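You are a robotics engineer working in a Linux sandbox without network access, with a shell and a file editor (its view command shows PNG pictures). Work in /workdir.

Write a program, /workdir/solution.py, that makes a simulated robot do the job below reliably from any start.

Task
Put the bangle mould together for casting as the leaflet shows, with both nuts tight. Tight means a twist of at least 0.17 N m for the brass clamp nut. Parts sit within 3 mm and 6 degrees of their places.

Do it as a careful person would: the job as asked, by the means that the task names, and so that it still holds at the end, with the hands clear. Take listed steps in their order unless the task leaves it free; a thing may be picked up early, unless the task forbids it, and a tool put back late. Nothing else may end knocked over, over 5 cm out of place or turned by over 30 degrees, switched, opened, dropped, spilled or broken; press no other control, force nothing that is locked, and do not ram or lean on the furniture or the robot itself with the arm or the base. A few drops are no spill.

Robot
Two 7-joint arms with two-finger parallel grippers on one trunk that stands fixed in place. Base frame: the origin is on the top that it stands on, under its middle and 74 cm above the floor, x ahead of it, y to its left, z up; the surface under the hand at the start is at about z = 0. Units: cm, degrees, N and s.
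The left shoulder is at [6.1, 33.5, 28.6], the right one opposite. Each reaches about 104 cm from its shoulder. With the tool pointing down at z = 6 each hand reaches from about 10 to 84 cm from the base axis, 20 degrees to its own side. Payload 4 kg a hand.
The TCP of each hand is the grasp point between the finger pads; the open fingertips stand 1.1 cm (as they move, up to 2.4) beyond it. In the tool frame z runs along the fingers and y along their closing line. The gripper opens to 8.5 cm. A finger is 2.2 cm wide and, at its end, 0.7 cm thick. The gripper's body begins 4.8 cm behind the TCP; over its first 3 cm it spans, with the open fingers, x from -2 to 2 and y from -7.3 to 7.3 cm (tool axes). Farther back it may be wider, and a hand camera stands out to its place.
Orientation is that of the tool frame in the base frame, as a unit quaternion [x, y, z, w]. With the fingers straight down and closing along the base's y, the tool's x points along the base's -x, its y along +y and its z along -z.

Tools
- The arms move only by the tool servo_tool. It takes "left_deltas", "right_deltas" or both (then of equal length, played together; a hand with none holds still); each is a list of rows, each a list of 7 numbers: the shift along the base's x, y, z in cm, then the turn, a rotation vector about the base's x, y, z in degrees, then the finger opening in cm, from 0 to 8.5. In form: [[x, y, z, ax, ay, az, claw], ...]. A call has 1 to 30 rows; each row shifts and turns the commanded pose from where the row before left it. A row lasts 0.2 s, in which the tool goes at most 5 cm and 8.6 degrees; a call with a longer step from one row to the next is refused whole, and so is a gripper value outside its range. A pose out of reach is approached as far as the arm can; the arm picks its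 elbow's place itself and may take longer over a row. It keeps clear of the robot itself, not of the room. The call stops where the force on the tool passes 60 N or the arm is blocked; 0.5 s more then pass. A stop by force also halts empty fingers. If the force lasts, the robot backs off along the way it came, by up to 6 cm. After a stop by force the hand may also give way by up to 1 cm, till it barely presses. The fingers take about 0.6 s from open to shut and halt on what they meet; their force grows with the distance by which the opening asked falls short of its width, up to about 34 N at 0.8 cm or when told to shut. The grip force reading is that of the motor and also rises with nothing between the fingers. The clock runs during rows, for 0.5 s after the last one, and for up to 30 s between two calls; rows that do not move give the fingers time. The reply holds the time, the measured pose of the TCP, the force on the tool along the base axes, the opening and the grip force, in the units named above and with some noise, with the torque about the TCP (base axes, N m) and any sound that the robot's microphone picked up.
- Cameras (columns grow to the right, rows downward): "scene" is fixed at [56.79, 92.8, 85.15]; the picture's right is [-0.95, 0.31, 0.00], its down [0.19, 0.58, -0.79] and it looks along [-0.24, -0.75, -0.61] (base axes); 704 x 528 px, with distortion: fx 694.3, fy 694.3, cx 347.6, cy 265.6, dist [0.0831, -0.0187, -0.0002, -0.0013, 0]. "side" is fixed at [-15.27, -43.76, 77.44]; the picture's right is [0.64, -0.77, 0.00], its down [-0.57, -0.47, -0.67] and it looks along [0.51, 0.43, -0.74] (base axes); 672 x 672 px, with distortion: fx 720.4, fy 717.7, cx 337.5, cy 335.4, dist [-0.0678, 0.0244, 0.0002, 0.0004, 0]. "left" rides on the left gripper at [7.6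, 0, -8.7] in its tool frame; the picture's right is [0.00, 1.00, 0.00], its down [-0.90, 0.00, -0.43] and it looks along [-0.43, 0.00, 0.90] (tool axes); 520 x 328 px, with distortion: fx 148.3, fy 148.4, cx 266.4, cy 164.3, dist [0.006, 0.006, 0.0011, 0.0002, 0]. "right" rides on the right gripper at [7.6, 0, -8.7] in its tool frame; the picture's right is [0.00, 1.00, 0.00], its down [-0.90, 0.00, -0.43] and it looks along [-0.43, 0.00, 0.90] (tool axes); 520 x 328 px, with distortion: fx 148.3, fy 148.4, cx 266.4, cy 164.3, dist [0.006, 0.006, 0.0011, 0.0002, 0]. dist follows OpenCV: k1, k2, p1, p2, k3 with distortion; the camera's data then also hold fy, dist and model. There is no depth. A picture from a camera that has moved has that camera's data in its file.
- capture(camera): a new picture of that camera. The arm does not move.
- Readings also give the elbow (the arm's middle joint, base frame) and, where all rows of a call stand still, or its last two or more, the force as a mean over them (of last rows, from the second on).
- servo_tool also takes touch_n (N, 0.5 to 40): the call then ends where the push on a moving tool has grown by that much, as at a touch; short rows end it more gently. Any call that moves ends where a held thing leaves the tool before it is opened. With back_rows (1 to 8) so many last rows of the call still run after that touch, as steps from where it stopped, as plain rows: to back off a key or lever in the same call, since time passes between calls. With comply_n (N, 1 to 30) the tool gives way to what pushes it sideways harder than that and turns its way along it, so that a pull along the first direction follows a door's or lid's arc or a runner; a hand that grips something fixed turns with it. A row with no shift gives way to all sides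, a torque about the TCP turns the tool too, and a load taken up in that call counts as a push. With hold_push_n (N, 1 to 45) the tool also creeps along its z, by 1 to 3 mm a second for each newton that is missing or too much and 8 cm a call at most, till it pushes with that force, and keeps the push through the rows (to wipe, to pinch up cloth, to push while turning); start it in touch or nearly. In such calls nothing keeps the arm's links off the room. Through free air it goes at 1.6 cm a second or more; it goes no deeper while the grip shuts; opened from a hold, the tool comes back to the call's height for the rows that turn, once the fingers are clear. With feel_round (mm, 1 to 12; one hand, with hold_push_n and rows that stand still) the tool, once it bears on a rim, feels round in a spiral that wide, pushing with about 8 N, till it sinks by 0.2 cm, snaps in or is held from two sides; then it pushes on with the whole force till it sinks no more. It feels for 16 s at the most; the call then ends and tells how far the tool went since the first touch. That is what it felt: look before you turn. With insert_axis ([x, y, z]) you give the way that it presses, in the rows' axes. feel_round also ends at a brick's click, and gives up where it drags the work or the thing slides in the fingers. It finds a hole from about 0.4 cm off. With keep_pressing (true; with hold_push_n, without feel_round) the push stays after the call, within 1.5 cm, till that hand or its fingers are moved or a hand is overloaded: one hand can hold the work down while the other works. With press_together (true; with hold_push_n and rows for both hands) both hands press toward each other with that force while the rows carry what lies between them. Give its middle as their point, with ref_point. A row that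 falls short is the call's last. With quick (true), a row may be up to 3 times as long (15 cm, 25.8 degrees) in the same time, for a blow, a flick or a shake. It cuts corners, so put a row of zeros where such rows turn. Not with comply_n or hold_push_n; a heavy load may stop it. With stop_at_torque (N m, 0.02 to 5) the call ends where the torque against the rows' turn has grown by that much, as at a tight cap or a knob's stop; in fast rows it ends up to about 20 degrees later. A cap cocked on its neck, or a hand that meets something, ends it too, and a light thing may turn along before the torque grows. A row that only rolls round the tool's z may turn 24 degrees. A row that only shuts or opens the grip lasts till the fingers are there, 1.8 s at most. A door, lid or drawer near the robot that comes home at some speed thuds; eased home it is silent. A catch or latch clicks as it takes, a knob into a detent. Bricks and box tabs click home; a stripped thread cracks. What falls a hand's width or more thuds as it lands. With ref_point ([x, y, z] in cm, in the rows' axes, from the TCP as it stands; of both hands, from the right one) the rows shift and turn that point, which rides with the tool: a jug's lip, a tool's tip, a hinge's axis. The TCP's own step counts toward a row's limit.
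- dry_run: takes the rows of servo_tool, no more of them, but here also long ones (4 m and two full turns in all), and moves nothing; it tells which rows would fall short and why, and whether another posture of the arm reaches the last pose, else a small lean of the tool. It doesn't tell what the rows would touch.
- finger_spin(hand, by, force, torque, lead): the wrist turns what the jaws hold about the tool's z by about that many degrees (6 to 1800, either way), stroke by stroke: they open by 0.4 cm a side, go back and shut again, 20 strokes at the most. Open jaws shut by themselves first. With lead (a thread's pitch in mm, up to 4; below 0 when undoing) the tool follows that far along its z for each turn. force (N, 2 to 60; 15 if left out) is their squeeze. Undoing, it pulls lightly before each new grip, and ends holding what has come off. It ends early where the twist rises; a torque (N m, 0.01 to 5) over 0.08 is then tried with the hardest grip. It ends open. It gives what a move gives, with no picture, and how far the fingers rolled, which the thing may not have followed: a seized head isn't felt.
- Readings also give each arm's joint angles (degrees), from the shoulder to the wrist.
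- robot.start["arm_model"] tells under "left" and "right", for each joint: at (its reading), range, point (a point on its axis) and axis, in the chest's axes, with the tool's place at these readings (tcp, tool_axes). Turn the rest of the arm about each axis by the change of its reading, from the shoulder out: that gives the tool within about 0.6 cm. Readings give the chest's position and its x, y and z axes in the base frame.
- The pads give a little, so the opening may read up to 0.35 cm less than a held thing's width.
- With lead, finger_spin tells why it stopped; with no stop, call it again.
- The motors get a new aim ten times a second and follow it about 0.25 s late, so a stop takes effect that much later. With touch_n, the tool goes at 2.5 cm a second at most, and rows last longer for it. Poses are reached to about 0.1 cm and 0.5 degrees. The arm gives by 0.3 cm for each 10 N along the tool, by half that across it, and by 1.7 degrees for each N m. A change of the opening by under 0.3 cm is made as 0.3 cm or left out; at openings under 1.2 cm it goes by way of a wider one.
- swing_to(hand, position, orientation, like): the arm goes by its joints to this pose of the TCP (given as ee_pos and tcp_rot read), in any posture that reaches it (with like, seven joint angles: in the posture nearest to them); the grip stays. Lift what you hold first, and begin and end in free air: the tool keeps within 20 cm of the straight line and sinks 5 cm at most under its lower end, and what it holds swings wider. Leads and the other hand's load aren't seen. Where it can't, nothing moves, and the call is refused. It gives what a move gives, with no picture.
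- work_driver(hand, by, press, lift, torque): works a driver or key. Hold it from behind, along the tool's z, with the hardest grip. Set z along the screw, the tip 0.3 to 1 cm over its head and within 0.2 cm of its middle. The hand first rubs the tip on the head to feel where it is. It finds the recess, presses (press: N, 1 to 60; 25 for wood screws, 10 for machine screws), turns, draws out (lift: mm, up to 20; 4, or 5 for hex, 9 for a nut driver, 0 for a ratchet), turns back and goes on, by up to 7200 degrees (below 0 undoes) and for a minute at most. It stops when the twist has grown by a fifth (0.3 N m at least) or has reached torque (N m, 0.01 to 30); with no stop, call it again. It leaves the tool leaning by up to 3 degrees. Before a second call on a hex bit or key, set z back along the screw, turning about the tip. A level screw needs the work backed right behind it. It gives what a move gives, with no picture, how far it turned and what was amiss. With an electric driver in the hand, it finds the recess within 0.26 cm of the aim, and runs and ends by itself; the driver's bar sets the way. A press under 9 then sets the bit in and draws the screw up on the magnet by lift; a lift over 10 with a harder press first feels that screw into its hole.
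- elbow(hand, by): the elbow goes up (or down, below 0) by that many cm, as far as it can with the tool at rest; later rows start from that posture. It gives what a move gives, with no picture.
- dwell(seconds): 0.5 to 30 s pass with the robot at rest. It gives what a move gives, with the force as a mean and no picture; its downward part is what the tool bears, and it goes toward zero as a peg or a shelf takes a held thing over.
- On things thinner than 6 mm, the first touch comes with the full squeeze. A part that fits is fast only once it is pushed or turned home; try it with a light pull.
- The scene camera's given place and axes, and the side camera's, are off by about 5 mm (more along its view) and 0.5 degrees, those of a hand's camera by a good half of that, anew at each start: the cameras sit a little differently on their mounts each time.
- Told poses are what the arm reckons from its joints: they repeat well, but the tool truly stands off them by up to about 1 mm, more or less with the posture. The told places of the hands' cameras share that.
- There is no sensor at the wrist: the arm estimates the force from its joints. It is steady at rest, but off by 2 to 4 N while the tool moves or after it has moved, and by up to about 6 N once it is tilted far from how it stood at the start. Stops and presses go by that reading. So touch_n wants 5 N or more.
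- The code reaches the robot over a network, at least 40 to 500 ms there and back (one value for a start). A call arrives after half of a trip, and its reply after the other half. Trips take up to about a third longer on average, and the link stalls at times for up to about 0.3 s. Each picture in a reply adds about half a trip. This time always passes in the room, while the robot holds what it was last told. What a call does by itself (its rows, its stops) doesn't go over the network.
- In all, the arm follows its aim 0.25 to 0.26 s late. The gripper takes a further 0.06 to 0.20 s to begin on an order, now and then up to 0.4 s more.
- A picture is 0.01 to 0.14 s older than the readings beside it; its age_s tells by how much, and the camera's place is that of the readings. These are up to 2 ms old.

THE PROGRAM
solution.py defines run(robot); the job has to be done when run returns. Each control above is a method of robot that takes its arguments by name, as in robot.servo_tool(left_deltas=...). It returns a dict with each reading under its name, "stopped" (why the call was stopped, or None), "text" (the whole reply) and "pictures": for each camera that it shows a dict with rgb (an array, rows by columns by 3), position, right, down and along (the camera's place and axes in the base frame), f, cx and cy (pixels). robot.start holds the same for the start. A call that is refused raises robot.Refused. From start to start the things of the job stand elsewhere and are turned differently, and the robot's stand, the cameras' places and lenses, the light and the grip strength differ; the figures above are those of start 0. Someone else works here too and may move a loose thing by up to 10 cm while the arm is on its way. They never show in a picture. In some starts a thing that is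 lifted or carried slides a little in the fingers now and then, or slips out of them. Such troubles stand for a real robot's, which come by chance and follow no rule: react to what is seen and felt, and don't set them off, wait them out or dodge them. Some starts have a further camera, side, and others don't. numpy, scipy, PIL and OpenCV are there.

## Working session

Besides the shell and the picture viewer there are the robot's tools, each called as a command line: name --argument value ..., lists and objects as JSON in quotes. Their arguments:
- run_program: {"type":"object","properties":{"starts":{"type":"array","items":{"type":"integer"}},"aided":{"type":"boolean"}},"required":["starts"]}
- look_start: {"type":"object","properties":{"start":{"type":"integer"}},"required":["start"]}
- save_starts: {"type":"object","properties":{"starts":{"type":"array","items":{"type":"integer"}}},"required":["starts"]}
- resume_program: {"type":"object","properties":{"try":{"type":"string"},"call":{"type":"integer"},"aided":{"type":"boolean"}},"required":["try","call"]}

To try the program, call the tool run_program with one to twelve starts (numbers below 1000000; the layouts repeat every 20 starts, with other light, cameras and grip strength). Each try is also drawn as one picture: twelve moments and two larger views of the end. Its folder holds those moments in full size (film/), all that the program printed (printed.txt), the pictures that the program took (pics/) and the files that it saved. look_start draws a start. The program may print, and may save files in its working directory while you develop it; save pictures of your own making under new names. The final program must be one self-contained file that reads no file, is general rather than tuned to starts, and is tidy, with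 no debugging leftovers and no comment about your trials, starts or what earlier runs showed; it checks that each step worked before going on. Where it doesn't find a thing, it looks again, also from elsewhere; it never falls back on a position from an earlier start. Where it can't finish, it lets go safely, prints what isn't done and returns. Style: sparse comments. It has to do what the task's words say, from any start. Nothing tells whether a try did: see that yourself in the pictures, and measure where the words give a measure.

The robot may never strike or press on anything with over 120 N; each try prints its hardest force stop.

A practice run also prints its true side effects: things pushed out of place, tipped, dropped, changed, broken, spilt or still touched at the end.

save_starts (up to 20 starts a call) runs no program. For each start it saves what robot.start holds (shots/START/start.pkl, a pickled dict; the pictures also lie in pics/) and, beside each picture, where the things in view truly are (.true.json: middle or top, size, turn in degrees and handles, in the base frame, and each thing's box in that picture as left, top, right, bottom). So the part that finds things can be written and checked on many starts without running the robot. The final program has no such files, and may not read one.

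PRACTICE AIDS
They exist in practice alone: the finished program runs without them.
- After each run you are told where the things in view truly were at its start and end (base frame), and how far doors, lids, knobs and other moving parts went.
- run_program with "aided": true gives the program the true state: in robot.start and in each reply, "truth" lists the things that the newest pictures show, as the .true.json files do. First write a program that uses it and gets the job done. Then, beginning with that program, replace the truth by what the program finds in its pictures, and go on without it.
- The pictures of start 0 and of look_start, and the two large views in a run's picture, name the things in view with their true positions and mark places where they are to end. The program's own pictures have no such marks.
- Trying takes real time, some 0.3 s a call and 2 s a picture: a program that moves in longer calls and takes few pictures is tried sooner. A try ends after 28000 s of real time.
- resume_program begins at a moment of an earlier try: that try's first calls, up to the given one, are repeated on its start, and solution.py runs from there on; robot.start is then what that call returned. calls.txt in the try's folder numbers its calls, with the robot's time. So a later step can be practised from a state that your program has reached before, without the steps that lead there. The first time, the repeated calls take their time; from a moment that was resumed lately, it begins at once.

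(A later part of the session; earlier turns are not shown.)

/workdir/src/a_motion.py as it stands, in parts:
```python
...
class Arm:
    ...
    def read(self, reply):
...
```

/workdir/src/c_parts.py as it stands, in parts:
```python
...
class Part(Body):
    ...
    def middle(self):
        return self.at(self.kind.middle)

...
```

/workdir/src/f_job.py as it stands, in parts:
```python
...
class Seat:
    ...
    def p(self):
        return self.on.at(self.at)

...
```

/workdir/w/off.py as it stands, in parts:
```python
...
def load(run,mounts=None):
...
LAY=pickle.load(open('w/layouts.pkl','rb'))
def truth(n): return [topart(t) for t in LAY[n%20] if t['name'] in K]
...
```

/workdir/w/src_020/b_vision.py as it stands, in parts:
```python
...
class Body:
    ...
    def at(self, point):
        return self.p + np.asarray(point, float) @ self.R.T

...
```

```bash
cd /workdir; sed -n 260,600p src/f_job.py; cat w/t35.py w/t34.py w/off.py w/dbg.py
```

```text
        if left:
            arm.go(raised(arm.aim, 0.1))
        arm.grip(grasp.width - 1.0)
        if not arm.holds(grasp.width):
            arm.grip(grasp.opening)
            raise Trouble(f'the fingers missed the {kind.name}')
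        arm.load = Load(part, grasp, arm.p, arm.R)
        arm.load.home = arm.aim, arm.joints
        if part.level and kind.big and part.p[2] < 0.7:
            self.vacated.append(arm.load.origin)
        if arm.load.sure:
            self.look(arm)
        arm.go(raised(arm.aim, 2.5), 1.0)
        self.look(arm)
        return part.upright or part.shifted or left < 0.5

    def let_go(self, arm, press_to=None):
        """Open and rise clear; if a pose is given, first press the part down with the fingertips as far as that."""
        grasp, arm.load = arm.load.grasp, None
        arm.grip(grasp.width + 0.8)
        if press_to is not None:
            arm.go(raised(arm.aim, grasp.depth + 0.7), 1.0)
            arm.grip(grasp.width - 0.9)
            arm.lower(press_to, 0.2)
            note('   pressed', 0, arm.p[2] - press_to[2])
        arm.go(raised(arm.aim, 4.5), 1.0)
        arm.claw = 8.5

    def set_down(self, arm, pose):
        arm.lower(raised(pose, -0.3), 0.3)
        arm.load.follow(arm.p, arm.R)
        self.let_go(arm)

    def shift(self, arm):
        """Put the load down so that it is better to take; failing that where it came from, or straight down."""
        load, options = arm.load, [(100.0, *arm.load.home)]
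        for yaws in EVERY_WAY.reshape(8, -1):
            cost, pose, joints = self.landing(arm, load, None, yaws)
            if np.isfinite(cost):
                load.follow(pose[:3], frame(*pose[3:]))
                options.append((cost + min(50, self.plan(load.part, self.seats(load.kind)[-1])[0]), pose, joints))
        load.part.shifted = True
        for _, pose, joints in sorted(options, key=lambda option: option[0]):
            with contextlib.suppress(Refusal):
                self.travel(arm, raised(pose, 2.5), arm.reach(raised(pose, 2.5), joints)[0])
                return self.set_down(arm, pose)
        self.set_down(arm, raised(arm.aim, -self.lowest(arm, arm.p[None], arm.R[None])))

    def free_hands(self):
        """Put down whatever is still held, and strike out what has been lost."""
        for arm in self.arms:
            if arm.load and arm.holds(arm.load.grasp.width):
                self.shift(arm)
            elif arm.load:
                self.parts.remove(arm.load.part)
                arm.load = None

    def gauge(self, arm, seat, yaw):
        """Touch the plate beside the seat with the load's foot, to learn how far down that stands."""
        load, aside = arm.load, 1.7 * heading(bearing(seat.p - seat.on.p) + 90)
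        poses = np.concatenate([load.over((seat.p + way) * [1, 1, 0] + PLATE_TOP * UP, yaw) for way in (aside, -aside)])
        pose = poses[self.clearance(arm, arm.reach(poses, arm.joints), arm.opening, load.part).argmax()]
        arm.go(raised(pose, 2.0), 1.0)
        left = arm.lower(raised(pose, -0.9), 0.2)
        note('   gauge', round(left - 0.9, 2))
        if 0 < left < 1.8:
            load.p = load.p - (left - 0.9) * UP @ arm.R
        arm.go(raised(pose, 2.0), 1.0)

    def insert(self, arm, seat, yaw):
        """Lower the load into its seat, trying round about wherever it lands short; tells whether it went in."""
        load, kind = arm.load, arm.load.kind
        if not kind.big:
            self.gauge(arm, seat, yaw)
        arm.go(load.over(seat.p * [1, 1, 0] + (seat.entry + 0.8) * UP, yaw)[0], 1.0)
        short, beyond = (seat.short + ROCKING, 0.0) if kind is SHELL else (seat.short, 0.7)
        centre, shift, twist, tries, ledge = np.zeros(3), np.zeros(3), 0.0, 0, seat.entry
        for count in range(24):
            if kind.big and count % 6 < 2:
                self.look(arm)
            goal = load.over(seat.p + shift + (short - beyond) * UP, yaw + twist)[0]
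            arm.go(np.r_[goal[:2], arm.aim[2], goal[3:]], 1.0)
            high = arm.lower(goal, 0.2) - beyond
            note('   lowered', count, round(high, 2), shift, twist)
            if high < 0.2:
                if kind is SHELL:
                    self.rock(arm, seat, seat.p + shift, yaw)
                return high > (-0.5 if kind.big else -0.3)
            if not arm.holds(load.grasp.width):
                raise Trouble(f'the {kind.name} slipped out')
            foot, tries = seat.p[2] + short + high, tries + 1
            if foot < ledge - 0.22:
                centre, ledge, tries = shift, foot, 1
            threaded = ledge < seat.entry - 0.5
            shift = centre + (0.08 if threaded else 0.075 * np.sqrt(tries)) * heading(137.5 * tries)
            twist = 0.5 * (tries // 2 % 4) * (-1) ** tries * (threaded and kind is PLATE)
            arm.go(np.r_[arm.aim[:2], arm.p[2] + 0.3, arm.aim[3:]], 1.0)
        return False

    def rock(self, arm, seat, place, yaw):
        """Take a shell on down its stud; turn the second to and fro, so that neither horn stays on the first."""
        stud, square = place + (STUD + 0.03) * heading(seat.yaw), -wrap(2 * seat.turned) / 2
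        ways = [(0.55, 0), (0.55, 2.5), (0.5, -2.5), (0.25, 2), (0, -1.5)] if self.fitted(SHELL) else []
        for share, twist in ways + [(0, square)]:
            foot = stud - STUD * heading(seat.yaw + twist) + (seat.short + share * ROCKING) * UP
            arm.go(arm.load.over(foot, yaw + twist)[0], 0.2)

    def place(self, arm, seat):
        """Carry the load to the seat and leave it there; gives the tool's pose and joint angles at the seat."""
        load = arm.load
        for _ in range(4):
            cost, pose, joints = self.landing(arm, load, seat)
            if not np.isfinite(cost):
                break
            expected = seat.p
            try:
                self.track(self.inspect(arm, pose, joints))
            except Refusal:
                continue
            seat = min(self.seats(load.kind), key=lambda new: np.linalg.norm(new.p - seat.p) + abs(wrap(new.yaw - seat.yaw)))
            yaw = pose[3] if load.kind.round else load.yaw_for(seat.yaw)
            note('PLACE', load.kind.name, pose, joints)
            if np.linalg.norm(seat.p - expected) < 1 and abs(load.lean - pose[4]) < 5 and self.insert(arm, seat, yaw):
                self.let_go(arm, raised(arm.aim, -0.6) if load.kind is SHELL else None)
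                load.part.p, load.part.R = seat.p + NUT_START * (load.kind is NUT) * UP, turn([0, 0, seat.yaw])
                return pose, joints
        raise Trouble(f'the {load.kind.name} does not go into its place')

    def settled(self, part):
        """Count the part as fitted if it sits in one of its places."""
        for seat in self.seats(part.kind):
            if seat.holds(part):
                part.fitted, part.R = True, turn([0, 0, part.yaw])
                part.p[2] = part.p[2] if part.kind is NUT else seat.p[2]
        return part.fitted

    def outlook(self, seat):
        """How awkward it will be to stand up what lies on its side, with the plate in this seat."""
        future, cost = copy.copy(self), 0.0
        plate = Part(PLATE, seat.p, turn([0, 0, seat.yaw]))
        plate.fitted = True
        future.parts = [plate, *self.fitted(CORE), *(Part(NUT, plate.at((x, 0, 0.8)), plate.R) for x in (STUD, -STUD))]
        for part in self.loose(VENT) + self.loose(CONE):
            if not part.upright:
                grasp = part.kind.grasps[0]
                grip = part.grips(grasp, np.array([bearing(part.R[:, 2])]), -45)[0]
                load = Load(part, grasp, grip[:3], frame(*grip[3:]))
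                cost += min(30, *(future.landing(arm, load, future.seats(part.kind)[0])[0] for arm in self.arms))
        return cost

    def next_move(self, kind):
        """The next part, its seat (none if it has to be shifted first), the hand, grasp, pose and joint angles."""
        parts, seats, centre = self.loose(kind), self.seats(kind), self.fitted(BASE)[0].p
        parts = [part for part in parts if np.linalg.norm(part.middle - centre) < 9] or parts
        plans = {(part, seat): self.plan(part, seat) for part in parts for seat in seats}

        def total(move):
            later = [plan[0] for other, plan in plans.items() if not set(other) & set(move)]
            return plans[move][0] + 0.9 * min(later + [50]) + (self.outlook(move[1]) if kind is PLATE else 0)

        move = min(plans, key=total)
        direct, part = np.isfinite(plans[move][0]), move[0]
        if direct and (kind.round or part.shifted or part.R[2, 2] > 0.998):
            return *move, *plans[move][1:]
        beside = [other for other in self.parts if not other.fitted and other not in parts
                  and np.linalg.norm(other.middle - part.middle) < 7]
        for other in [part] if direct else parts + beside:
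            cost, *plan = self.plan(other, None)
            if np.isfinite(cost):
                return other, None, *plan
        if direct:
            return *move, *plans[move][1:]
        raise Trouble(f'no hand can take the {kind.name} where it is')

    def attempt(self, kind):
        """One go at bringing a part of this kind into its place."""
        if len(self.loose(kind) + self.fitted(kind)) < STEPS.count(kind):
            self.take_stock(self.survey())
        if any(self.settled(part) for part in self.loose(kind)):
            return
        if not self.loose(kind):
            raise Trouble(f'the {kind.name} is not to be found')
        expected, seat, arm, grasp, grip, joints = self.next_move(kind)
        note('PICK', expected.kind.name, arm.side, grip, joints, 'RELAY' * (not seat), 'CORNER' * bool(grasp.turned))
        part = self.spot(expected, self.inspect(arm, grip, joints))
        if part.kind is kind and self.settled(part):
            return
        axis = 2 if part.kind.round else 0
        if np.linalg.norm(part.middle - expected.middle) > 1 or part.R[:, axis] @ expected.R[:, axis] < 0.97:
            raise Trouble(f'the {kind.name} keeps moving')
        askew = bearing(part.R[:, axis]) - bearing(expected.R[:, axis]) if abs(part.R[2, axis]) < 0.9 else 0
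        grip = part.grips(grasp, np.array([grip[3] + askew]), grip[4])[0]
        if not self.pick(arm, part, grasp, grip) or not seat:
            self.shift(arm)
            raise Trouble(f'the {kind.name} lies awkwardly')
        last, self.reviewed = self.place(arm, seat), False
        try:
            part.fitted = True
            views = self.inspect(arm, *last)
            self.track(views)
        except Trouble:
            self.parts.remove(part)
            raise
        part.fitted = False
        if not self.settled(self.spot(part, views)):
            raise Trouble(f'the {kind.name} did not stay in its place')

    def tighten(self):
        """Spin a nut down its stud till it takes the twist asked for, give it some more, and see that it is down."""
        nut, best = next(nut for nut in self.fitted(NUT) if not nut.tight), (np.inf,)
        grasp = NUT.grasps[0]
        for arm, ahead in itertools.product(self.arms, (-80, -95, -65)):
            stroke = nut.grips(grasp, bearing(nut.p - arm.shoulder) + ahead - np.array([0, 80, 160]), 0)
            joints = arm.postures(stroke)[::6]
            cost = strain(joints).sum() + 20 * max(0, 0.5 - self.clearance(arm, joints, SPIN_OPENING, nut).min())
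            best = min(best, (cost, arm, stroke[0], joints[0]), key=lambda option: option[0])
        if len(best) == 1:
            raise Trouble('no hand can turn the nut')
        _, arm, pose, joints = best
        note('SPIN', arm.side, pose, joints)
        high = self.nut_height(nut, self.inspect(arm, pose, joints))
        seated = PLATE_TOP + grasp.at[2] - 0.95 + tip_reach(grasp.width)
        arm.claw = SPIN_OPENING
        arm.go(np.r_[nut.p[:2], arm.aim[2:]], 2.0)
        arm.play(arm.still(2))
        if arm.lower(np.r_[arm.aim[:2], seated + max(0.0, high), arm.aim[3:]], 0.4):
            raise Trouble('the fingers do not get round the nut')
        for _ in range(4):
            stopped, rolled = arm.spin(1800, TIGHT, PITCH)
            high -= PITCH * rolled / 360
            arm.go(np.r_[arm.aim[:2], seated + max(0.0, high), arm.aim[3:]])
            if stopped:
                break
        if 'twist' in stopped:
            arm.spin(45, FIRM, PITCH)
        arm.go(raised(arm.aim, 4.5), 1.0)
        arm.unwind(pose[3], joints)
        arm.claw = 8.5
        nut.tight = self.nut_height(nut, self.inspect(arm, pose, joints)) < 0.25 and 'twist' in stopped
        if not nut.tight:
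            raise Trouble('a nut does not come tight')

    def nut_height(self, nut, views):
        """How far the nut stands above the plate."""
        self.track(views)
        stencils = [view.stencil(NUT) for view in views]
        fits = [polish(Part(NUT, np.r_[nut.p[:2], PLATE_TOP + high], np.eye(3)), views, stencils) for high in (0, NUT_START)]
        seen = max(fits, key=lambda part: part.rating)
        note('   nut', seen.p - nut.p, seen.p[2], f'{seen.rating:.2f}')
        if seen.rating < POSSIBLE or np.linalg.norm((seen.p - nut.p)[:2]) > 0.5:
            self.parts.remove(nut)
            raise Trouble('a nut is not to be seen on its stud')
        nut.p = seen.p
        return nut.p[2] - PLATE_TOP

    def review(self):
        """Look the finished mould over; what has left its port has to be fitted again."""
        plate = self.fitted(PLATE)[0]
        poses = np.array([[*plate.p[:2], 11, yaw, 0] for yaw in EVERY_WAY])
        askew = 3 * abs(np.sin(np.radians(EVERY_WAY - plate.yaw)))
        _, pose, joints, arm = min(((*self.choose(arm, poses, 8.5, None, askew), arm) for arm in self.arms),
                                   key=lambda option: option[0])
        note('REVIEW', arm.side, pose)
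        views = self.inspect(arm, pose, joints)
        self.track(views)
        self.reviewed = True
        for part in self.fitted(VENT) + self.fitted(CONE):
            part.fitted = False
            with contextlib.suppress(Trouble):
                self.settled(self.spot(part, views))

    def to_do(self):
        """The steps that are left, in the leaflet's order, each as words and as a function."""
        steps = []
        for kind in dict.fromkeys(STEPS):
            missing = STEPS.count(kind) - len(self.fitted(kind))
            steps += [(f'fit a {kind.name}', functools.partial(self.attempt, kind))] * missing
            if kind is NUT:
                steps += [('tighten a nut', self.tighten)] * (2 - sum(nut.tight for nut in self.fitted(NUT)))
        return steps + [('look the mould over', self.review)] * (not self.reviewed)

    def assemble(self):
        self.begin()
        in_a_row, in_all = 0, 0
        while self.to_do():
            try:
                self.free_hands()
                self.to_do()[0][1]()
                in_a_row = 0
            except Trouble as trouble:
                note('TROUBLE', trouble)
                in_a_row, in_all = in_a_row + 1, in_all + 1
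                if in_a_row > 14 or in_all > 40:
                    raise

    def withdraw(self):
        """Put down what is still held and take both hands clear."""
        for _ in range(3):
            with contextlib.suppress(Trouble):
                self.free_hands()
            for arm in self.arms:
                with contextlib.suppress(Trouble):
                    if arm.p[2] < 14:
                        arm.go(raised(arm.aim, 15 - arm.p[2]), 1.5)
                    self.park(arm)


def run(robot):
    job = Job(robot)
    try:
        job.assemble()
        print('The mould is put together and both nuts are tight.')
    except Exception as trouble:
        note('GAVE UP', __import__('traceback').format_exc())
        print(f'Stopped, as {trouble}. Not done: {", ".join(words for words, _ in job.to_do())}.')
    job.withdraw()
# coverage of displaced parts: t35.py seed count [wall]
exec(open('w/off.py').read())
def note(*a): pass
log=pickle.load(open('runs/017_start42/log.pkl','rb'));rob=types.SimpleNamespace(start=log[0][2])
WALL=[58,63,53,63,58,53,53,63,67,48,58,53,53,67,58,63,63,53,58,58]
def sample(rng):
    while 1:
        n=int(rng.integers(20));job=Job(rob);job.parts=truth(n)
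        for p in job.parts:
            if p.kind is BASE: p.p[2]=0
        job.front=max([38]+[p.middle[0]+7 for p in job.parts]);job.sides=max([46]+[abs(p.middle[1])+6 for p in job.parts])
        if hasattr(job,'edges'): job.edges=np.array([-WALL[n],60.])
        step=rng.integers(8)
        for kind in STEPS[:step]:
            part=job.loose(kind)[0];seat=job.seats(kind)[0]
            if kind.big: job.vacated.append(np.r_[part.middle[:2],.5])
            part.p,part.R,part.fitted=seat.p,turn([0,0,seat.yaw]),True
        kind=STEPS[step];L=job.loose(kind);part=L[rng.integers(len(L))]
        c=part.middle+rng.uniform(3,10)*heading(rng.uniform(0,360));z=min(.5,max(0,part.heights.min()))
        if not kind.big and (not part.upright or rng.random()<(.2 if kind is NUT else .7)):
            part.R=turn([0,0,rng.uniform(0,360)])@turn([0,76 if kind is CONE else 80 if kind is NUT else 90,0])
        part.p=part.p+c-part.middle;part.p[2]+=z-part.heights.min()
        P=part.at(kind.points)[:,:2];O=np.concatenate([o.at(o.kind.points)[:,:2] for o in job.parts if o is not part])
        if np.linalg.norm(P[:,None]-O,axis=2).min()<1.5 or np.hypot(P[:,0]-6.1,abs(P[:,1])-33.5).min()<6 or np.hypot(*P.T).min()<9: continue
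        if any(np.linalg.norm((o.middle-part.middle)[:2])<5 for o in job.parts if o.kind.big and o is not part): continue
        return n,job,part
if __name__=='__main__':
    rng=np.random.default_rng(int(sys.argv[1]));bad=0;N=int(sys.argv[2])
    for i in range(N):
        n,job,part=sample(rng);t=time.time()
        if len(sys.argv)>3 and i not in map(int,sys.argv[3].split(',')): continue
        r=job.plan(part,None)
        ok=np.isfinite(r[0]) or any(np.isfinite(job.plan(part,s)[0]) for s in job.seats(part.kind))
        if not ok or len(sys.argv)>3: bad+=not ok;print(i,n,part.kind.name,part.middle.round(1),'up' if part.upright else 'ax%.0f'%bearing(part.R[:,2]),'yaw%.0f'%part.yaw,'%.1fs'%(time.time()-t),*((r[0].round(1),r[1].side,r[2].turned,r[3]) if np.isfinite(r[0]) else ()),flush=True)
    print(bad,'of',N)
exec(open('w/off.py').read())
ims=[]
for n in range(20,40):
    a,V,log=survey(n);vs=[v for v in V.values() if v.arm.side=='right'];v=min(vs,key=lambda v:v.tool_p[1])
    im=rect(v,[30,-55,0],[0,-1,0],[1,0,0],50,60,7,0)
    for y in (-50,-60,-70): cv2.line(im,((-y-30)*7,0),((-y-30)*7,420),(255,0,255),1)
    cv2.putText(im,str(n-20),(40,14),0,.5,(0,0,255),1);ims.append(im)
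tile(ims,5)
import sys,glob,pickle,json,types,os,time
for _f in 'a_motion b_vision c_parts d_plan e_find f_job'.split(): exec(open(f'src/{_f}.py').read())
np.set_printoptions(suppress=True,precision=3,linewidth=170)
def load(run,mounts=None):
    d=glob.glob(f'runs/{run}*')[0] if '_' not in run else 'runs/'+run
    log=pickle.load(open(d+'/log.pkl','rb'))
    rob=types.SimpleNamespace(start=log[0][2]);arms={}
    for h in('left','right'):
        a=arms[h]=Arm(rob,h)
        for l in open(d+('/debug.txt' if os.path.exists(d+'/debug.txt') else '/printed.txt')):
            if l.startswith('calib '+h): a.mount=np.array(l.split('[')[1].split(']')[0].split(),float);a.calibrated=True
    files=[f for f in sorted(glob.glob(d+'/pics/*.png'),key=lambda f:int(f.split('/')[-1].split('_')[0])) if '/000_' not in f];V={}
    files=files[-sum(len(o['pictures']) for _,_,o in log[1:]):]
    for i,(name,kw,o) in enumerate(log[1:],1):
        if 't' in o:
            for a in arms.values(): a.read(o)
        for cam,pic in o['pictures'].items():
            f=files.pop(0)
            if cam in arms:
                pic=dict(pic,rgb=cv2.imread(f)[...,::-1]);v=View(arms[cam],pic);v.name=f'{i}';v.call=i;v.truth=o.get('truth');v.pic=pic;V[i]=v
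    return arms,V,log
def draw(v,bodies,sc=3,crop=None,hand=False,at=None):
    im=v.rgb[...,::-1].astype(np.uint8).copy()
    if hand: im[~v.clear]=im[~v.clear]//2+np.array([90,0,0],np.uint8)
    im=cv2.resize(im,None,fx=sc,fy=sc,interpolation=cv2.INTER_CUBIC);U=[]
    for b in bodies:
        P,T=b.shape.outline((v.camera()[0]-b.p)@b.R);uv=(v.project(b.at(P))+.5)*sc-.5;U.append(uv)
        for u in uv: cv2.circle(im,tuple(np.round(u*16).astype(int).tolist()),14,(255,0,255) if len(U)%2 else (255,255,0),-1,cv2.LINE_AA,4)
    if crop:
        c=(np.vstack(U).min(0)+np.vstack(U).max(0))/2 if at is None else v.project(np.array(at,float))*sc;im=cv2.getRectSubPix(im,(crop,crop),(float(round(c[0])),float(round(c[1]))))
    cv2.putText(im,v.name,(3,14),0,.5,(0,0,255),1);return im
def rect(v,o,ex,ey,w,h,ppc=60,grid=1):
    a=np.arange(-w/2,w/2,1/ppc);b=np.arange(h/2,-h/2,-1/ppc);A,B=np.meshgrid(a,b)
    uv=v.project(np.array(o,float)+A[...,None]*np.array(ex)+B[...,None]*np.array(ey)).astype(np.float32)
    im=np.clip(cv2.remap(v.rgb,uv,None,cv2.INTER_CUBIC),0,255)[...,::-1].astype(np.uint8).copy()
    if grid:
        for i in np.arange(-20,20,grid):
            for j in np.arange(-20,20,grid):
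                cv2.drawMarker(im,(int(round((i+w/2)*ppc)),int(round((h/2-j)*ppc))),(255,255,0) if i and j else (255,0,255),cv2.MARKER_CROSS,5,1)
    cv2.putText(im,v.name,(3,14),0,.5,(0,0,255),1);return im
def sidev(v,o,axis,w,h,ppc=80,grid=.5):
    axis=np.array(axis,float);ex=unit(np.cross(o-v.camera()[0],axis));return rect(v,o,ex,axis,w,h,ppc,grid)
def tile(ims,cols,out='w/a.png'):
    H=max(i.shape[0] for i in ims);W=max(i.shape[1] for i in ims)
    ims=[cv2.copyMakeBorder(i,0,H-i.shape[0],0,W-i.shape[1],0) for i in ims]
    while len(ims)%cols: ims.append(ims[0]*0)
    cv2.imwrite(out,np.vstack([np.hstack(ims[i:i+cols]) for i in range(0,len(ims),cols)]))
def tune(make,x0,bodies,names,sc=5,crop=300):
    def cost(x):
        c=0;sh=make(x)
        for b,vs in bodies:
            for v in vs:
                P,T=sh.outline((v.camera()[0]-b.p)@b.R);t,n,f,s=v.edges(b.at(P),T@b.R.T,3,sh.channels)
                r=((v.project(b.at(P))-t)*n).sum(1);c+=np.mean(np.where(f,np.log1p((r/.6)**2),2.5)[s])
        return c
    x=np.array(x0,float)
    for it in range(4):
        for b,vs in bodies: b.shape=make(x);fit([b],vs,(4,3,2))
        for i in range(len(x)):
            d=np.array([-.1,-.05,-.02,0,.02,.05,.1])/(1+(it>=2));x[i]+=d[np.argmin([cost(x+np.eye(len(x))[i]*k) for k in d])]
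    print(dict(zip(names.split(),x.round(3).tolist())),[(b.p,round(b.match,2)) for b,_ in bodies])
    return [draw(v,[b],sc,crop) for b,vs in bodies for v in vs]
K={'mould base plate':BASE,'mould core':CORE,'pink half shell':SHELL,'blue mould plate':PLATE,'brass clamp nut':NUT,'green vent tube':VENT,'orange pouring cone':CONE}
def topart(t):
    k=K[t['name']];R=turn([0,0,t['yaw']]);c=np.array(t['centre'],float)
    if t['tilt']>20: R=turn([0,0,t['yaw']+90])@turn([0,t['tilt'],0])
    return Part(k,c-R@[2.9*(k is SHELL),0,t['size'][2]/2],R)
LAY=pickle.load(open('w/layouts.pkl','rb'))
def truth(n): return [topart(t) for t in LAY[n%20] if t['name'] in K]
def survey(n): return load(f'01{4 if n<30 else 5}_start{n}')
note=print
def crop(v,at,sc=3,w=520,h=440):
    im=cv2.getRectSubPix(cv2.resize(v.rgb[...,::-1].astype(np.uint8),None,fx=sc,fy=sc,interpolation=cv2.INTER_CUBIC),(w,h),tuple(float(x) for x in v.project(np.array(at,float))*sc));cv2.putText(im,v.name,(3,14),0,.5,(0,0,255),1);return im


_log = open('debug.txt', 'w', buffering=1)
def note(*a):
    print(*a, file=_log)


class Spy:
    def __init__(self, robot):
        self._r = robot; self.start = robot.start; self.Refused = robot.Refused; self.log = [('start', {}, self.slim(robot.start))]
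    def slim(self, o):
        o = dict(o); o['pictures'] = {k: {a: b for a, b in v.items() if a != 'rgb'} for k, v in o.get('pictures', {}).items()}; return o
    def __getattr__(self, name):
        def call(**kw):
            o = getattr(self._r, name)(**kw)
            self.log.append((name, kw, self.slim(o)))
            h = kw.get('hand') or ('left' if 'left_deltas' in kw else 'right')
            if 't' in o:
                extra = [l for l in o['text'].split('\n') if not l.startswith(('t:', 'left_', 'right_', 'chest', 'left joints', 'right joints'))]
                note(f"  #{len(self.log) - 1} {o['t']} {name} {h[0]}", {k: v for k, v in kw.items() if 'deltas' not in k and k not in ('hand', 'like', 'orientation')} or '', o[h + '_ee_pos'], 'F', o[h + '_contact_force'], 'T', o[h + '_wrist_torque'], 'w', o[h + '_gripper_width'], o[h + '_grip_force'], 'J', [round(j) for j in o[h + '_joint angles']], *extra)
            else:
                note(f"  #{len(self.log) - 1} {name} {kw if name == 'capture' else o['text']}")
            return o
        return call
    def save(self):
        import pickle
        pickle.dump(self.log, open('log.pkl', 'wb'))


_run = run
def run(robot):
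    np.set_printoptions(suppress=True, precision=2, linewidth=160)
    spy = Spy(robot)
    try:
        _run(spy)
    finally:
        spy.save()
```

```bash
cd /workdir; python w/t34.py; cat w/s.sh w/n.sh w/p.sh; ls runs | tail -20; ls shots
```

```text
#!/bin/bash
# compact story of a run
w/n.sh $1 "TROUBLE\|PICK\|lowered\|pressed\|CHANGED\|SPIN\|calib\|nut \[\|gauge\|REVIEW" 400 | python3 -c "
import sys,re
out=[];last=None
for l in sys.stdin:
    w=l.split();n,t=w[0],w[1];r=' '.join(w[2:])
    if w[2]=='PICK':
        m=re.search(r'PICK (.*) (left|right) \[(.*?)\]',r);g=m[3].split();s=f'\n{n} {t} {m[1]} {m[2][0]} {float(g[0]):.0f},{float(g[1]):.0f} y{float(g[3]):.0f} l{float(g[4]):.0f}'+' RELAY'*('RELAY' in r)+' CORNER'*('CORNER' in r)
    elif w[2]=='lowered': s=f'{float(w[4]):.1f}' if w[3]!='0' else f'L:{float(w[4]):.1f}'
    elif w[2]=='gauge': s='G:'+w[3]
    elif w[2]=='REVIEW': s=f'\n{n} {t} REVIEW'
    elif w[2]=='pressed': s=f'P:{float(w[4]):.2f}'
    elif w[2]=='TROUBLE': s=n+' !'+r[8:70]
    elif 'CHANGED' in r: s=n+' CH'+r[7:r.index('CHANGED')]
    elif w[2]=='SPIN': s=f'\n{n} {t} SPIN {w[3]}'
    elif w[2]=='calib': s='cal '+w[3][0]+' %.2f'%float(w[-1])
    elif w[2]=='nut': s='N%.2f/'%float(w[-2])+w[-1]
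    else: continue
    if s!=last or w[2]=='lowered': out.append(s)
    last=s
print(' '.join(out))"
#!/bin/bash
# notes only
awk '/^  #/{n=$1; if ($2!="capture") t=$2; next}{print n, t, $0}' runs/$1*/debug.txt | sed 's/  */ /g' | grep -a "${2:-.}" | cut -c1-${3:-190}
#!/bin/bash
# usage: p.sh run [from-pattern] [width]
sed -n "/${2:-PICK}/,\$p" runs/$1*/debug.txt | grep -v "capture" | sed -e 's/ T \[[^]]*\]//' -e "s/{'position[^}]*}//" -e 's/servo_tool //' -e 's/ J \[[^]]*\]//' -e 's/(.* hand): the force on the tool changed.*/TOUCH/' | cut -c1-${3:-200}
019_start42
019_start43
019_start45
019_start49
019_start51
019_start54
020_start44
020_start45
020_start46
020_start47
020_start49
020_start51
021_start45
022_start45
023_start44
023_start45
023_start47
023_start48
023_start50
023_start52
0
1
10
11
12
13
14
15
16
17
18
19
2
3
4
5
6
7
8
9
```

View /workdir/w/a.png

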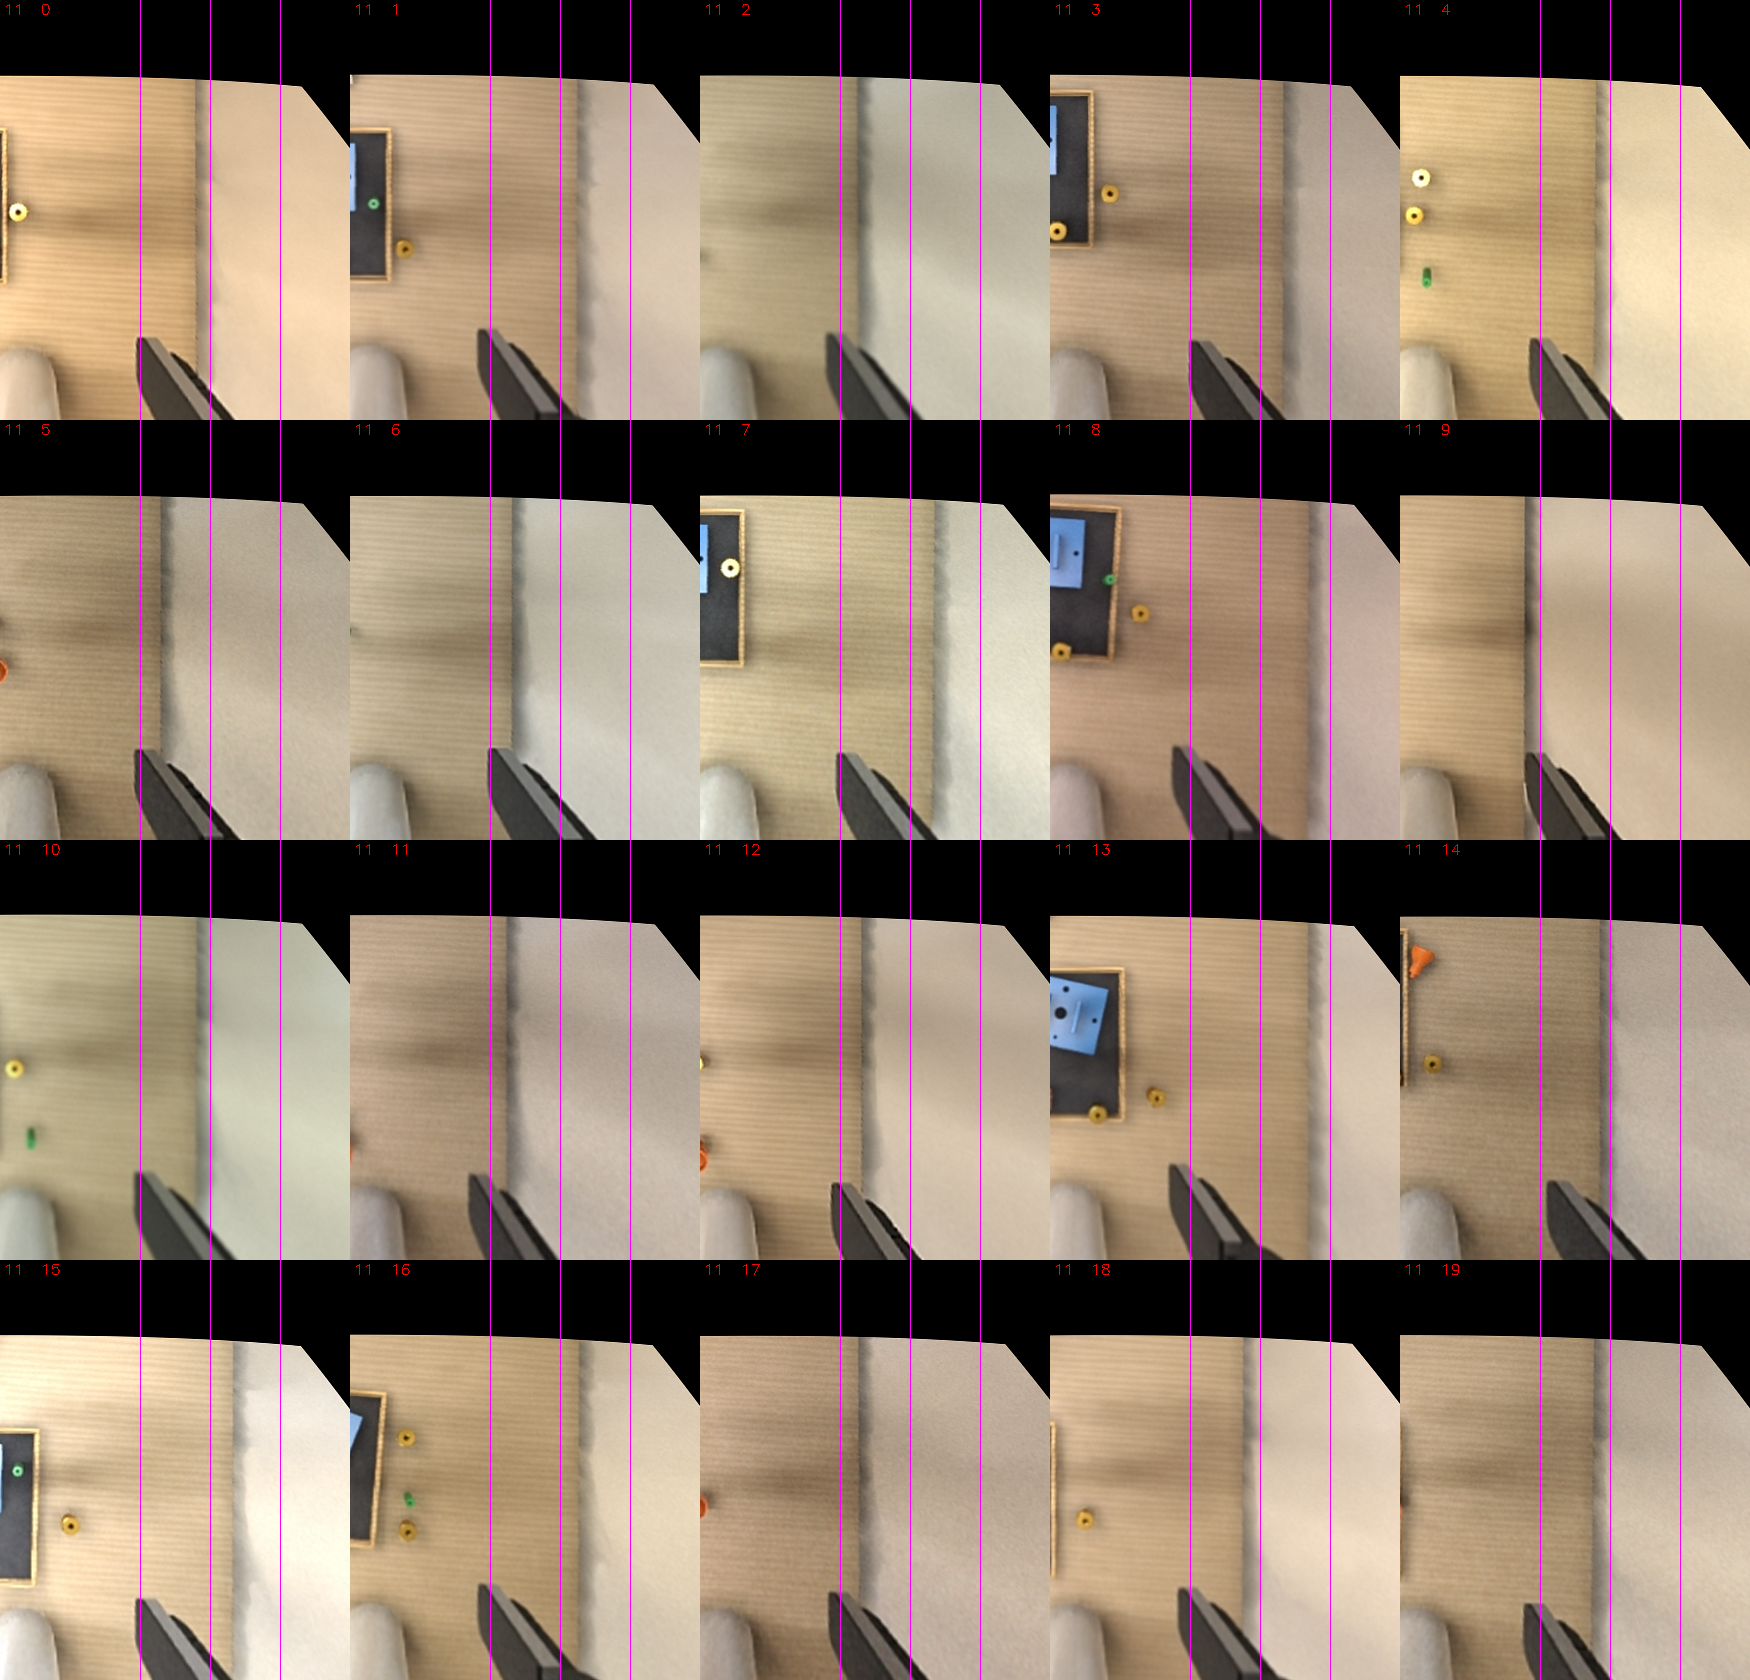

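View /workdir/start0/pics/000_scene.png

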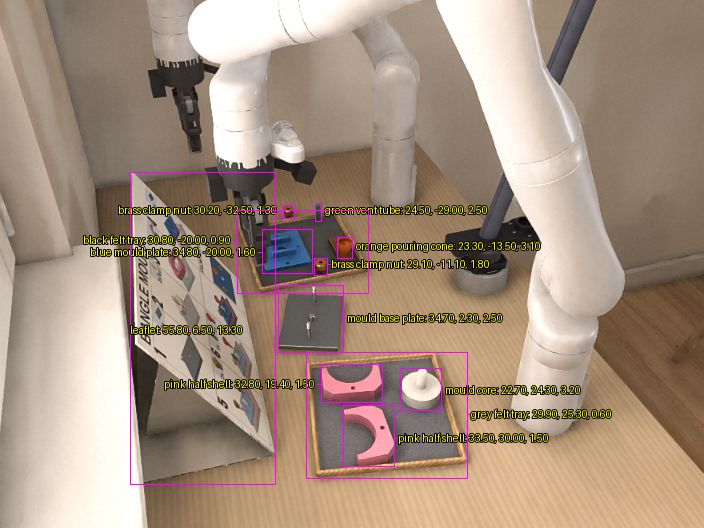

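```bash
cd /workdir; cat > w/t36.py <<'E'
exec(open('w/off.py').read())
for n in range(20):
    L=[t for t in LAY[n] if t['name']=='leaflet'][0];P=truth(n)
    tr=[t for t in LAY[n] if 'tray' in t['name']]
    print(n,L['centre'],L['size'],L['yaw'],L['tilt'],'| far part %.1f'%max(p.middle[0] for p in P),'far point %.1f'%max(p.at(p.kind.points)[:,0].max() for p in P),[ (t['centre'][:2],t['size'][:2],t['yaw']) for t in tr])
print({t['name'] for l in LAY for t in l})
E
python w/t36.py
```

```text
0 [55.8, 6.5, 13.3] [42.0, 19.3, 26.5] -94.0 0 | far part 34.8 far point 42.1 [([30.8, -20.0], [22.0, 22.0], -90.0), ([29.9, 25.3], [22.0, 22.0], -101.0)]
1 [56.2, -8.8, 13.3] [42.0, 19.3, 26.5] -86.0 0 | far part 34.8 far point 39.5 [([28.9, 21.0], [22.0, 22.0], -100.0), ([30.8, -25.0], [22.0, 22.0], -90.0)]
2 [52.3, 7.1, 13.3] [42.0, 19.3, 26.5] -90.0 0 | far part 30.5 far point 35.4 [([25.8, -15.0], [22.0, 22.0], -90.0), ([25.3, 30.8], [22.0, 22.0], -88.0)]
3 [61.6, -3.9, 13.3] [42.0, 19.3, 26.5] -86.0 0 | far part 39.8 far point 45.1 [([35.8, -25.0], [22.0, 22.0], -90.0), ([34.4, 20.2], [22.0, 22.0], -85.0)]
4 [56.3, 6.5, 13.3] [42.0, 19.3, 26.5] -90.0 0 | far part 35.6 far point 40.8 [([31.6, -18.1], [22.0, 22.0], -85.0), ([30.8, 25.6], [22.0, 22.0], -87.0)]
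5 [51.6, 15.0, 13.3] [42.0, 19.3, 26.5] -90.0 0 | far part 30.9 far point 35.0 [([25.4, 30.0], [22.0, 22.0], -84.0), ([25.8, -15.0], [22.0, 22.0], -90.0)]
6 [61.8, 10.4, 13.3] [42.0, 19.3, 26.5] -88.0 0 | far part 41.4 far point 44.5 [([36.7, -15.0], [22.0, 22.0], -88.0), ([34.2, 28.6], [22.0, 22.0], -89.0)]
7 [61.9, -4.8, 13.3] [42.0, 19.3, 26.5] -88.0 0 | far part 39.8 far point 44.5 [([35.8, 21.0], [22.0, 22.0], -90.0), ([35.8, -25.0], [22.0, 22.0], -90.0)]
8 [61.6, -7.9, 13.3] [42.0, 19.3, 26.5] -87.0 0 | far part 40.9 far point 45.9 [([36.9, -29.0], [22.0, 22.0], -93.0), ([35.8, 16.0], [22.0, 22.0], -90.0)]
9 [49.6, 16.8, 13.3] [42.0, 19.3, 26.5] -93.0 0 | far part 29.1 far point 34.7 [([24.8, 34.5], [22.0, 22.0], -94.0), ([25.0, -7.9], [22.0, 22.0], -88.0)]
10 [50.5, 11.5, 13.3] [42.0, 19.3, 26.5] -87.0 0 | far part 30.0 far point 35.9 [([25.8, 26.0], [22.0, 22.0], -90.0), ([25.7, -18.1], [22.0, 22.0], -88.0)]
11 [52.8, 6.8, 13.3] [42.0, 19.3, 26.5] -91.0 0 | far part 29.8 far point 34.5 [([25.8, -15.0], [22.0, 22.0], -90.0), ([24.8, 30.9], [22.0, 22.0], -97.0)]
12 [51.0, -0.3, 13.3] [42.0, 19.3, 26.5] -92.0 0 | far part 30.6 far point 35.6 [([26.0, 28.3], [22.0, 22.0], -84.0), ([25.8, -15.0], [22.0, 22.0], -90.0)]
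13 [58.4, -8.9, 13.3] [42.0, 19.3, 26.5] -89.0 0 | far part 35.3 far point 41.2 [([30.9, -30.0], [22.0, 22.0], -90.0)]
14 [59.9, -4.8, 13.3] [42.0, 19.3, 26.5] -92.0 0 | far part 42.1 far point 44.5 [([35.8, -20.0], [22.0, 22.0], -90.0), ([35.1, 26.2], [22.0, 22.0], -86.0)]
15 [50.0, -4.9, 13.3] [42.0, 19.3, 26.5] -93.0 0 | far part 30.7 far point 34.0 [([25.2, -24.2], [22.0, 22.0], -91.0), ([24.1, 18.7], [22.0, 22.0], -94.0)]
16 [56.8, -0.4, 13.3] [42.0, 19.3, 26.5] -88.0 0 | far part 34.6 far point 41.8 [([30.7, -23.4], [22.0, 22.0], -94.0), ([30.7, 20.6], [22.0, 22.0], -92.0)]
17 [55.7, 15.7, 13.3] [42.0, 19.3, 26.5] -92.0 0 | far part 34.8 far point 39.7 [([30.5, -13.6], [22.0, 22.0], -85.0), ([30.8, 31.0], [22.0, 22.0], -90.0)]
18 [52.0, -1.3, 13.3] [42.0, 19.3, 26.5] -94.0 0 | far part 29.8 far point 34.5 [([25.8, -20.0], [22.0, 22.0], -90.0), ([25.8, 26.0], [22.0, 22.0], -90.0)]
19 [48.8, 6.9, 13.3] [42.0, 19.3, 26.5] -89.0 0 | far part 30.5 far point 34.5 [([24.3, 26.0], [22.0, 22.0], -89.0), ([25.8, -20.0], [22.0, 22.0], -90.0)]Traceback (most recent call last):
  File "/workdir/w/t36.py", line 6, in <module>
    print({t['name'] for l in LAY for t in l})
                                           ^
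TypeError: 'int' object is not iterable
```

```bash
cd /workdir; python - <<'E'
import cv2,numpy as np,json,pickle
ims=[]
for n in (0,2,6,9,13,19):
    s=pickle.load(open(f'shots/{n}/start.pkl','rb'))
    print(n,s['left_ee_pos'],s['right_ee_pos'],s['left_tcp_rot'],s['right_tcp_rot'],list(s['pictures']))
    ims.append(np.hstack([s['pictures'][h]['rgb'][...,::-1] for h in ('right','left')]))
cv2.imwrite('w/a.png',np.vstack([np.hstack(ims[i:i+2]) for i in (0,2,4)]))
E
```

```text
0 [44.9, 10.04, 26.23] [48.98, -23.66, 27.29] [-0.001, 1.0, 0.0, 0.0] [0.0, 1.0, 0.0, 0.001] ['scene', 'right', 'left', 'side']
2 [44.07, 13.28, 34.07] [43.0, -16.26, 30.13] [-0.001, 1.0, 0.001, 0.001] [0.0, 1.0, 0.0, 0.0] ['scene', 'right', 'left', 'side']
6 [43.58, 14.76, 33.8] [49.74, -21.88, 29.22] [0.0, 1.0, 0.0, 0.0] [0.0, 1.0, 0.001, 0.001] ['scene', 'right', 'left', 'side']
9 [44.54, 31.17, 24.89] [42.77, -16.85, 31.1] [-0.001, 1.0, 0.0, 0.001] [0.0, 1.0, 0.0, 0.0] ['scene', 'right', 'left', 'side']
13 [54.2, -3.26, 33.7] [38.27, -51.21, 33.35] [0.0, 1.0, 0.001, -0.001] [0.0, 1.0, 0.0, 0.0] ['scene', 'right', 'left', 'side']
19 [45.15, 8.66, 27.33] [49.66, -37.31, 31.58] [0.0, 1.0, 0.001, 0.0] [-0.001, 1.0, -0.001, 0.001] ['scene', 'right', 'left', 'side']
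```

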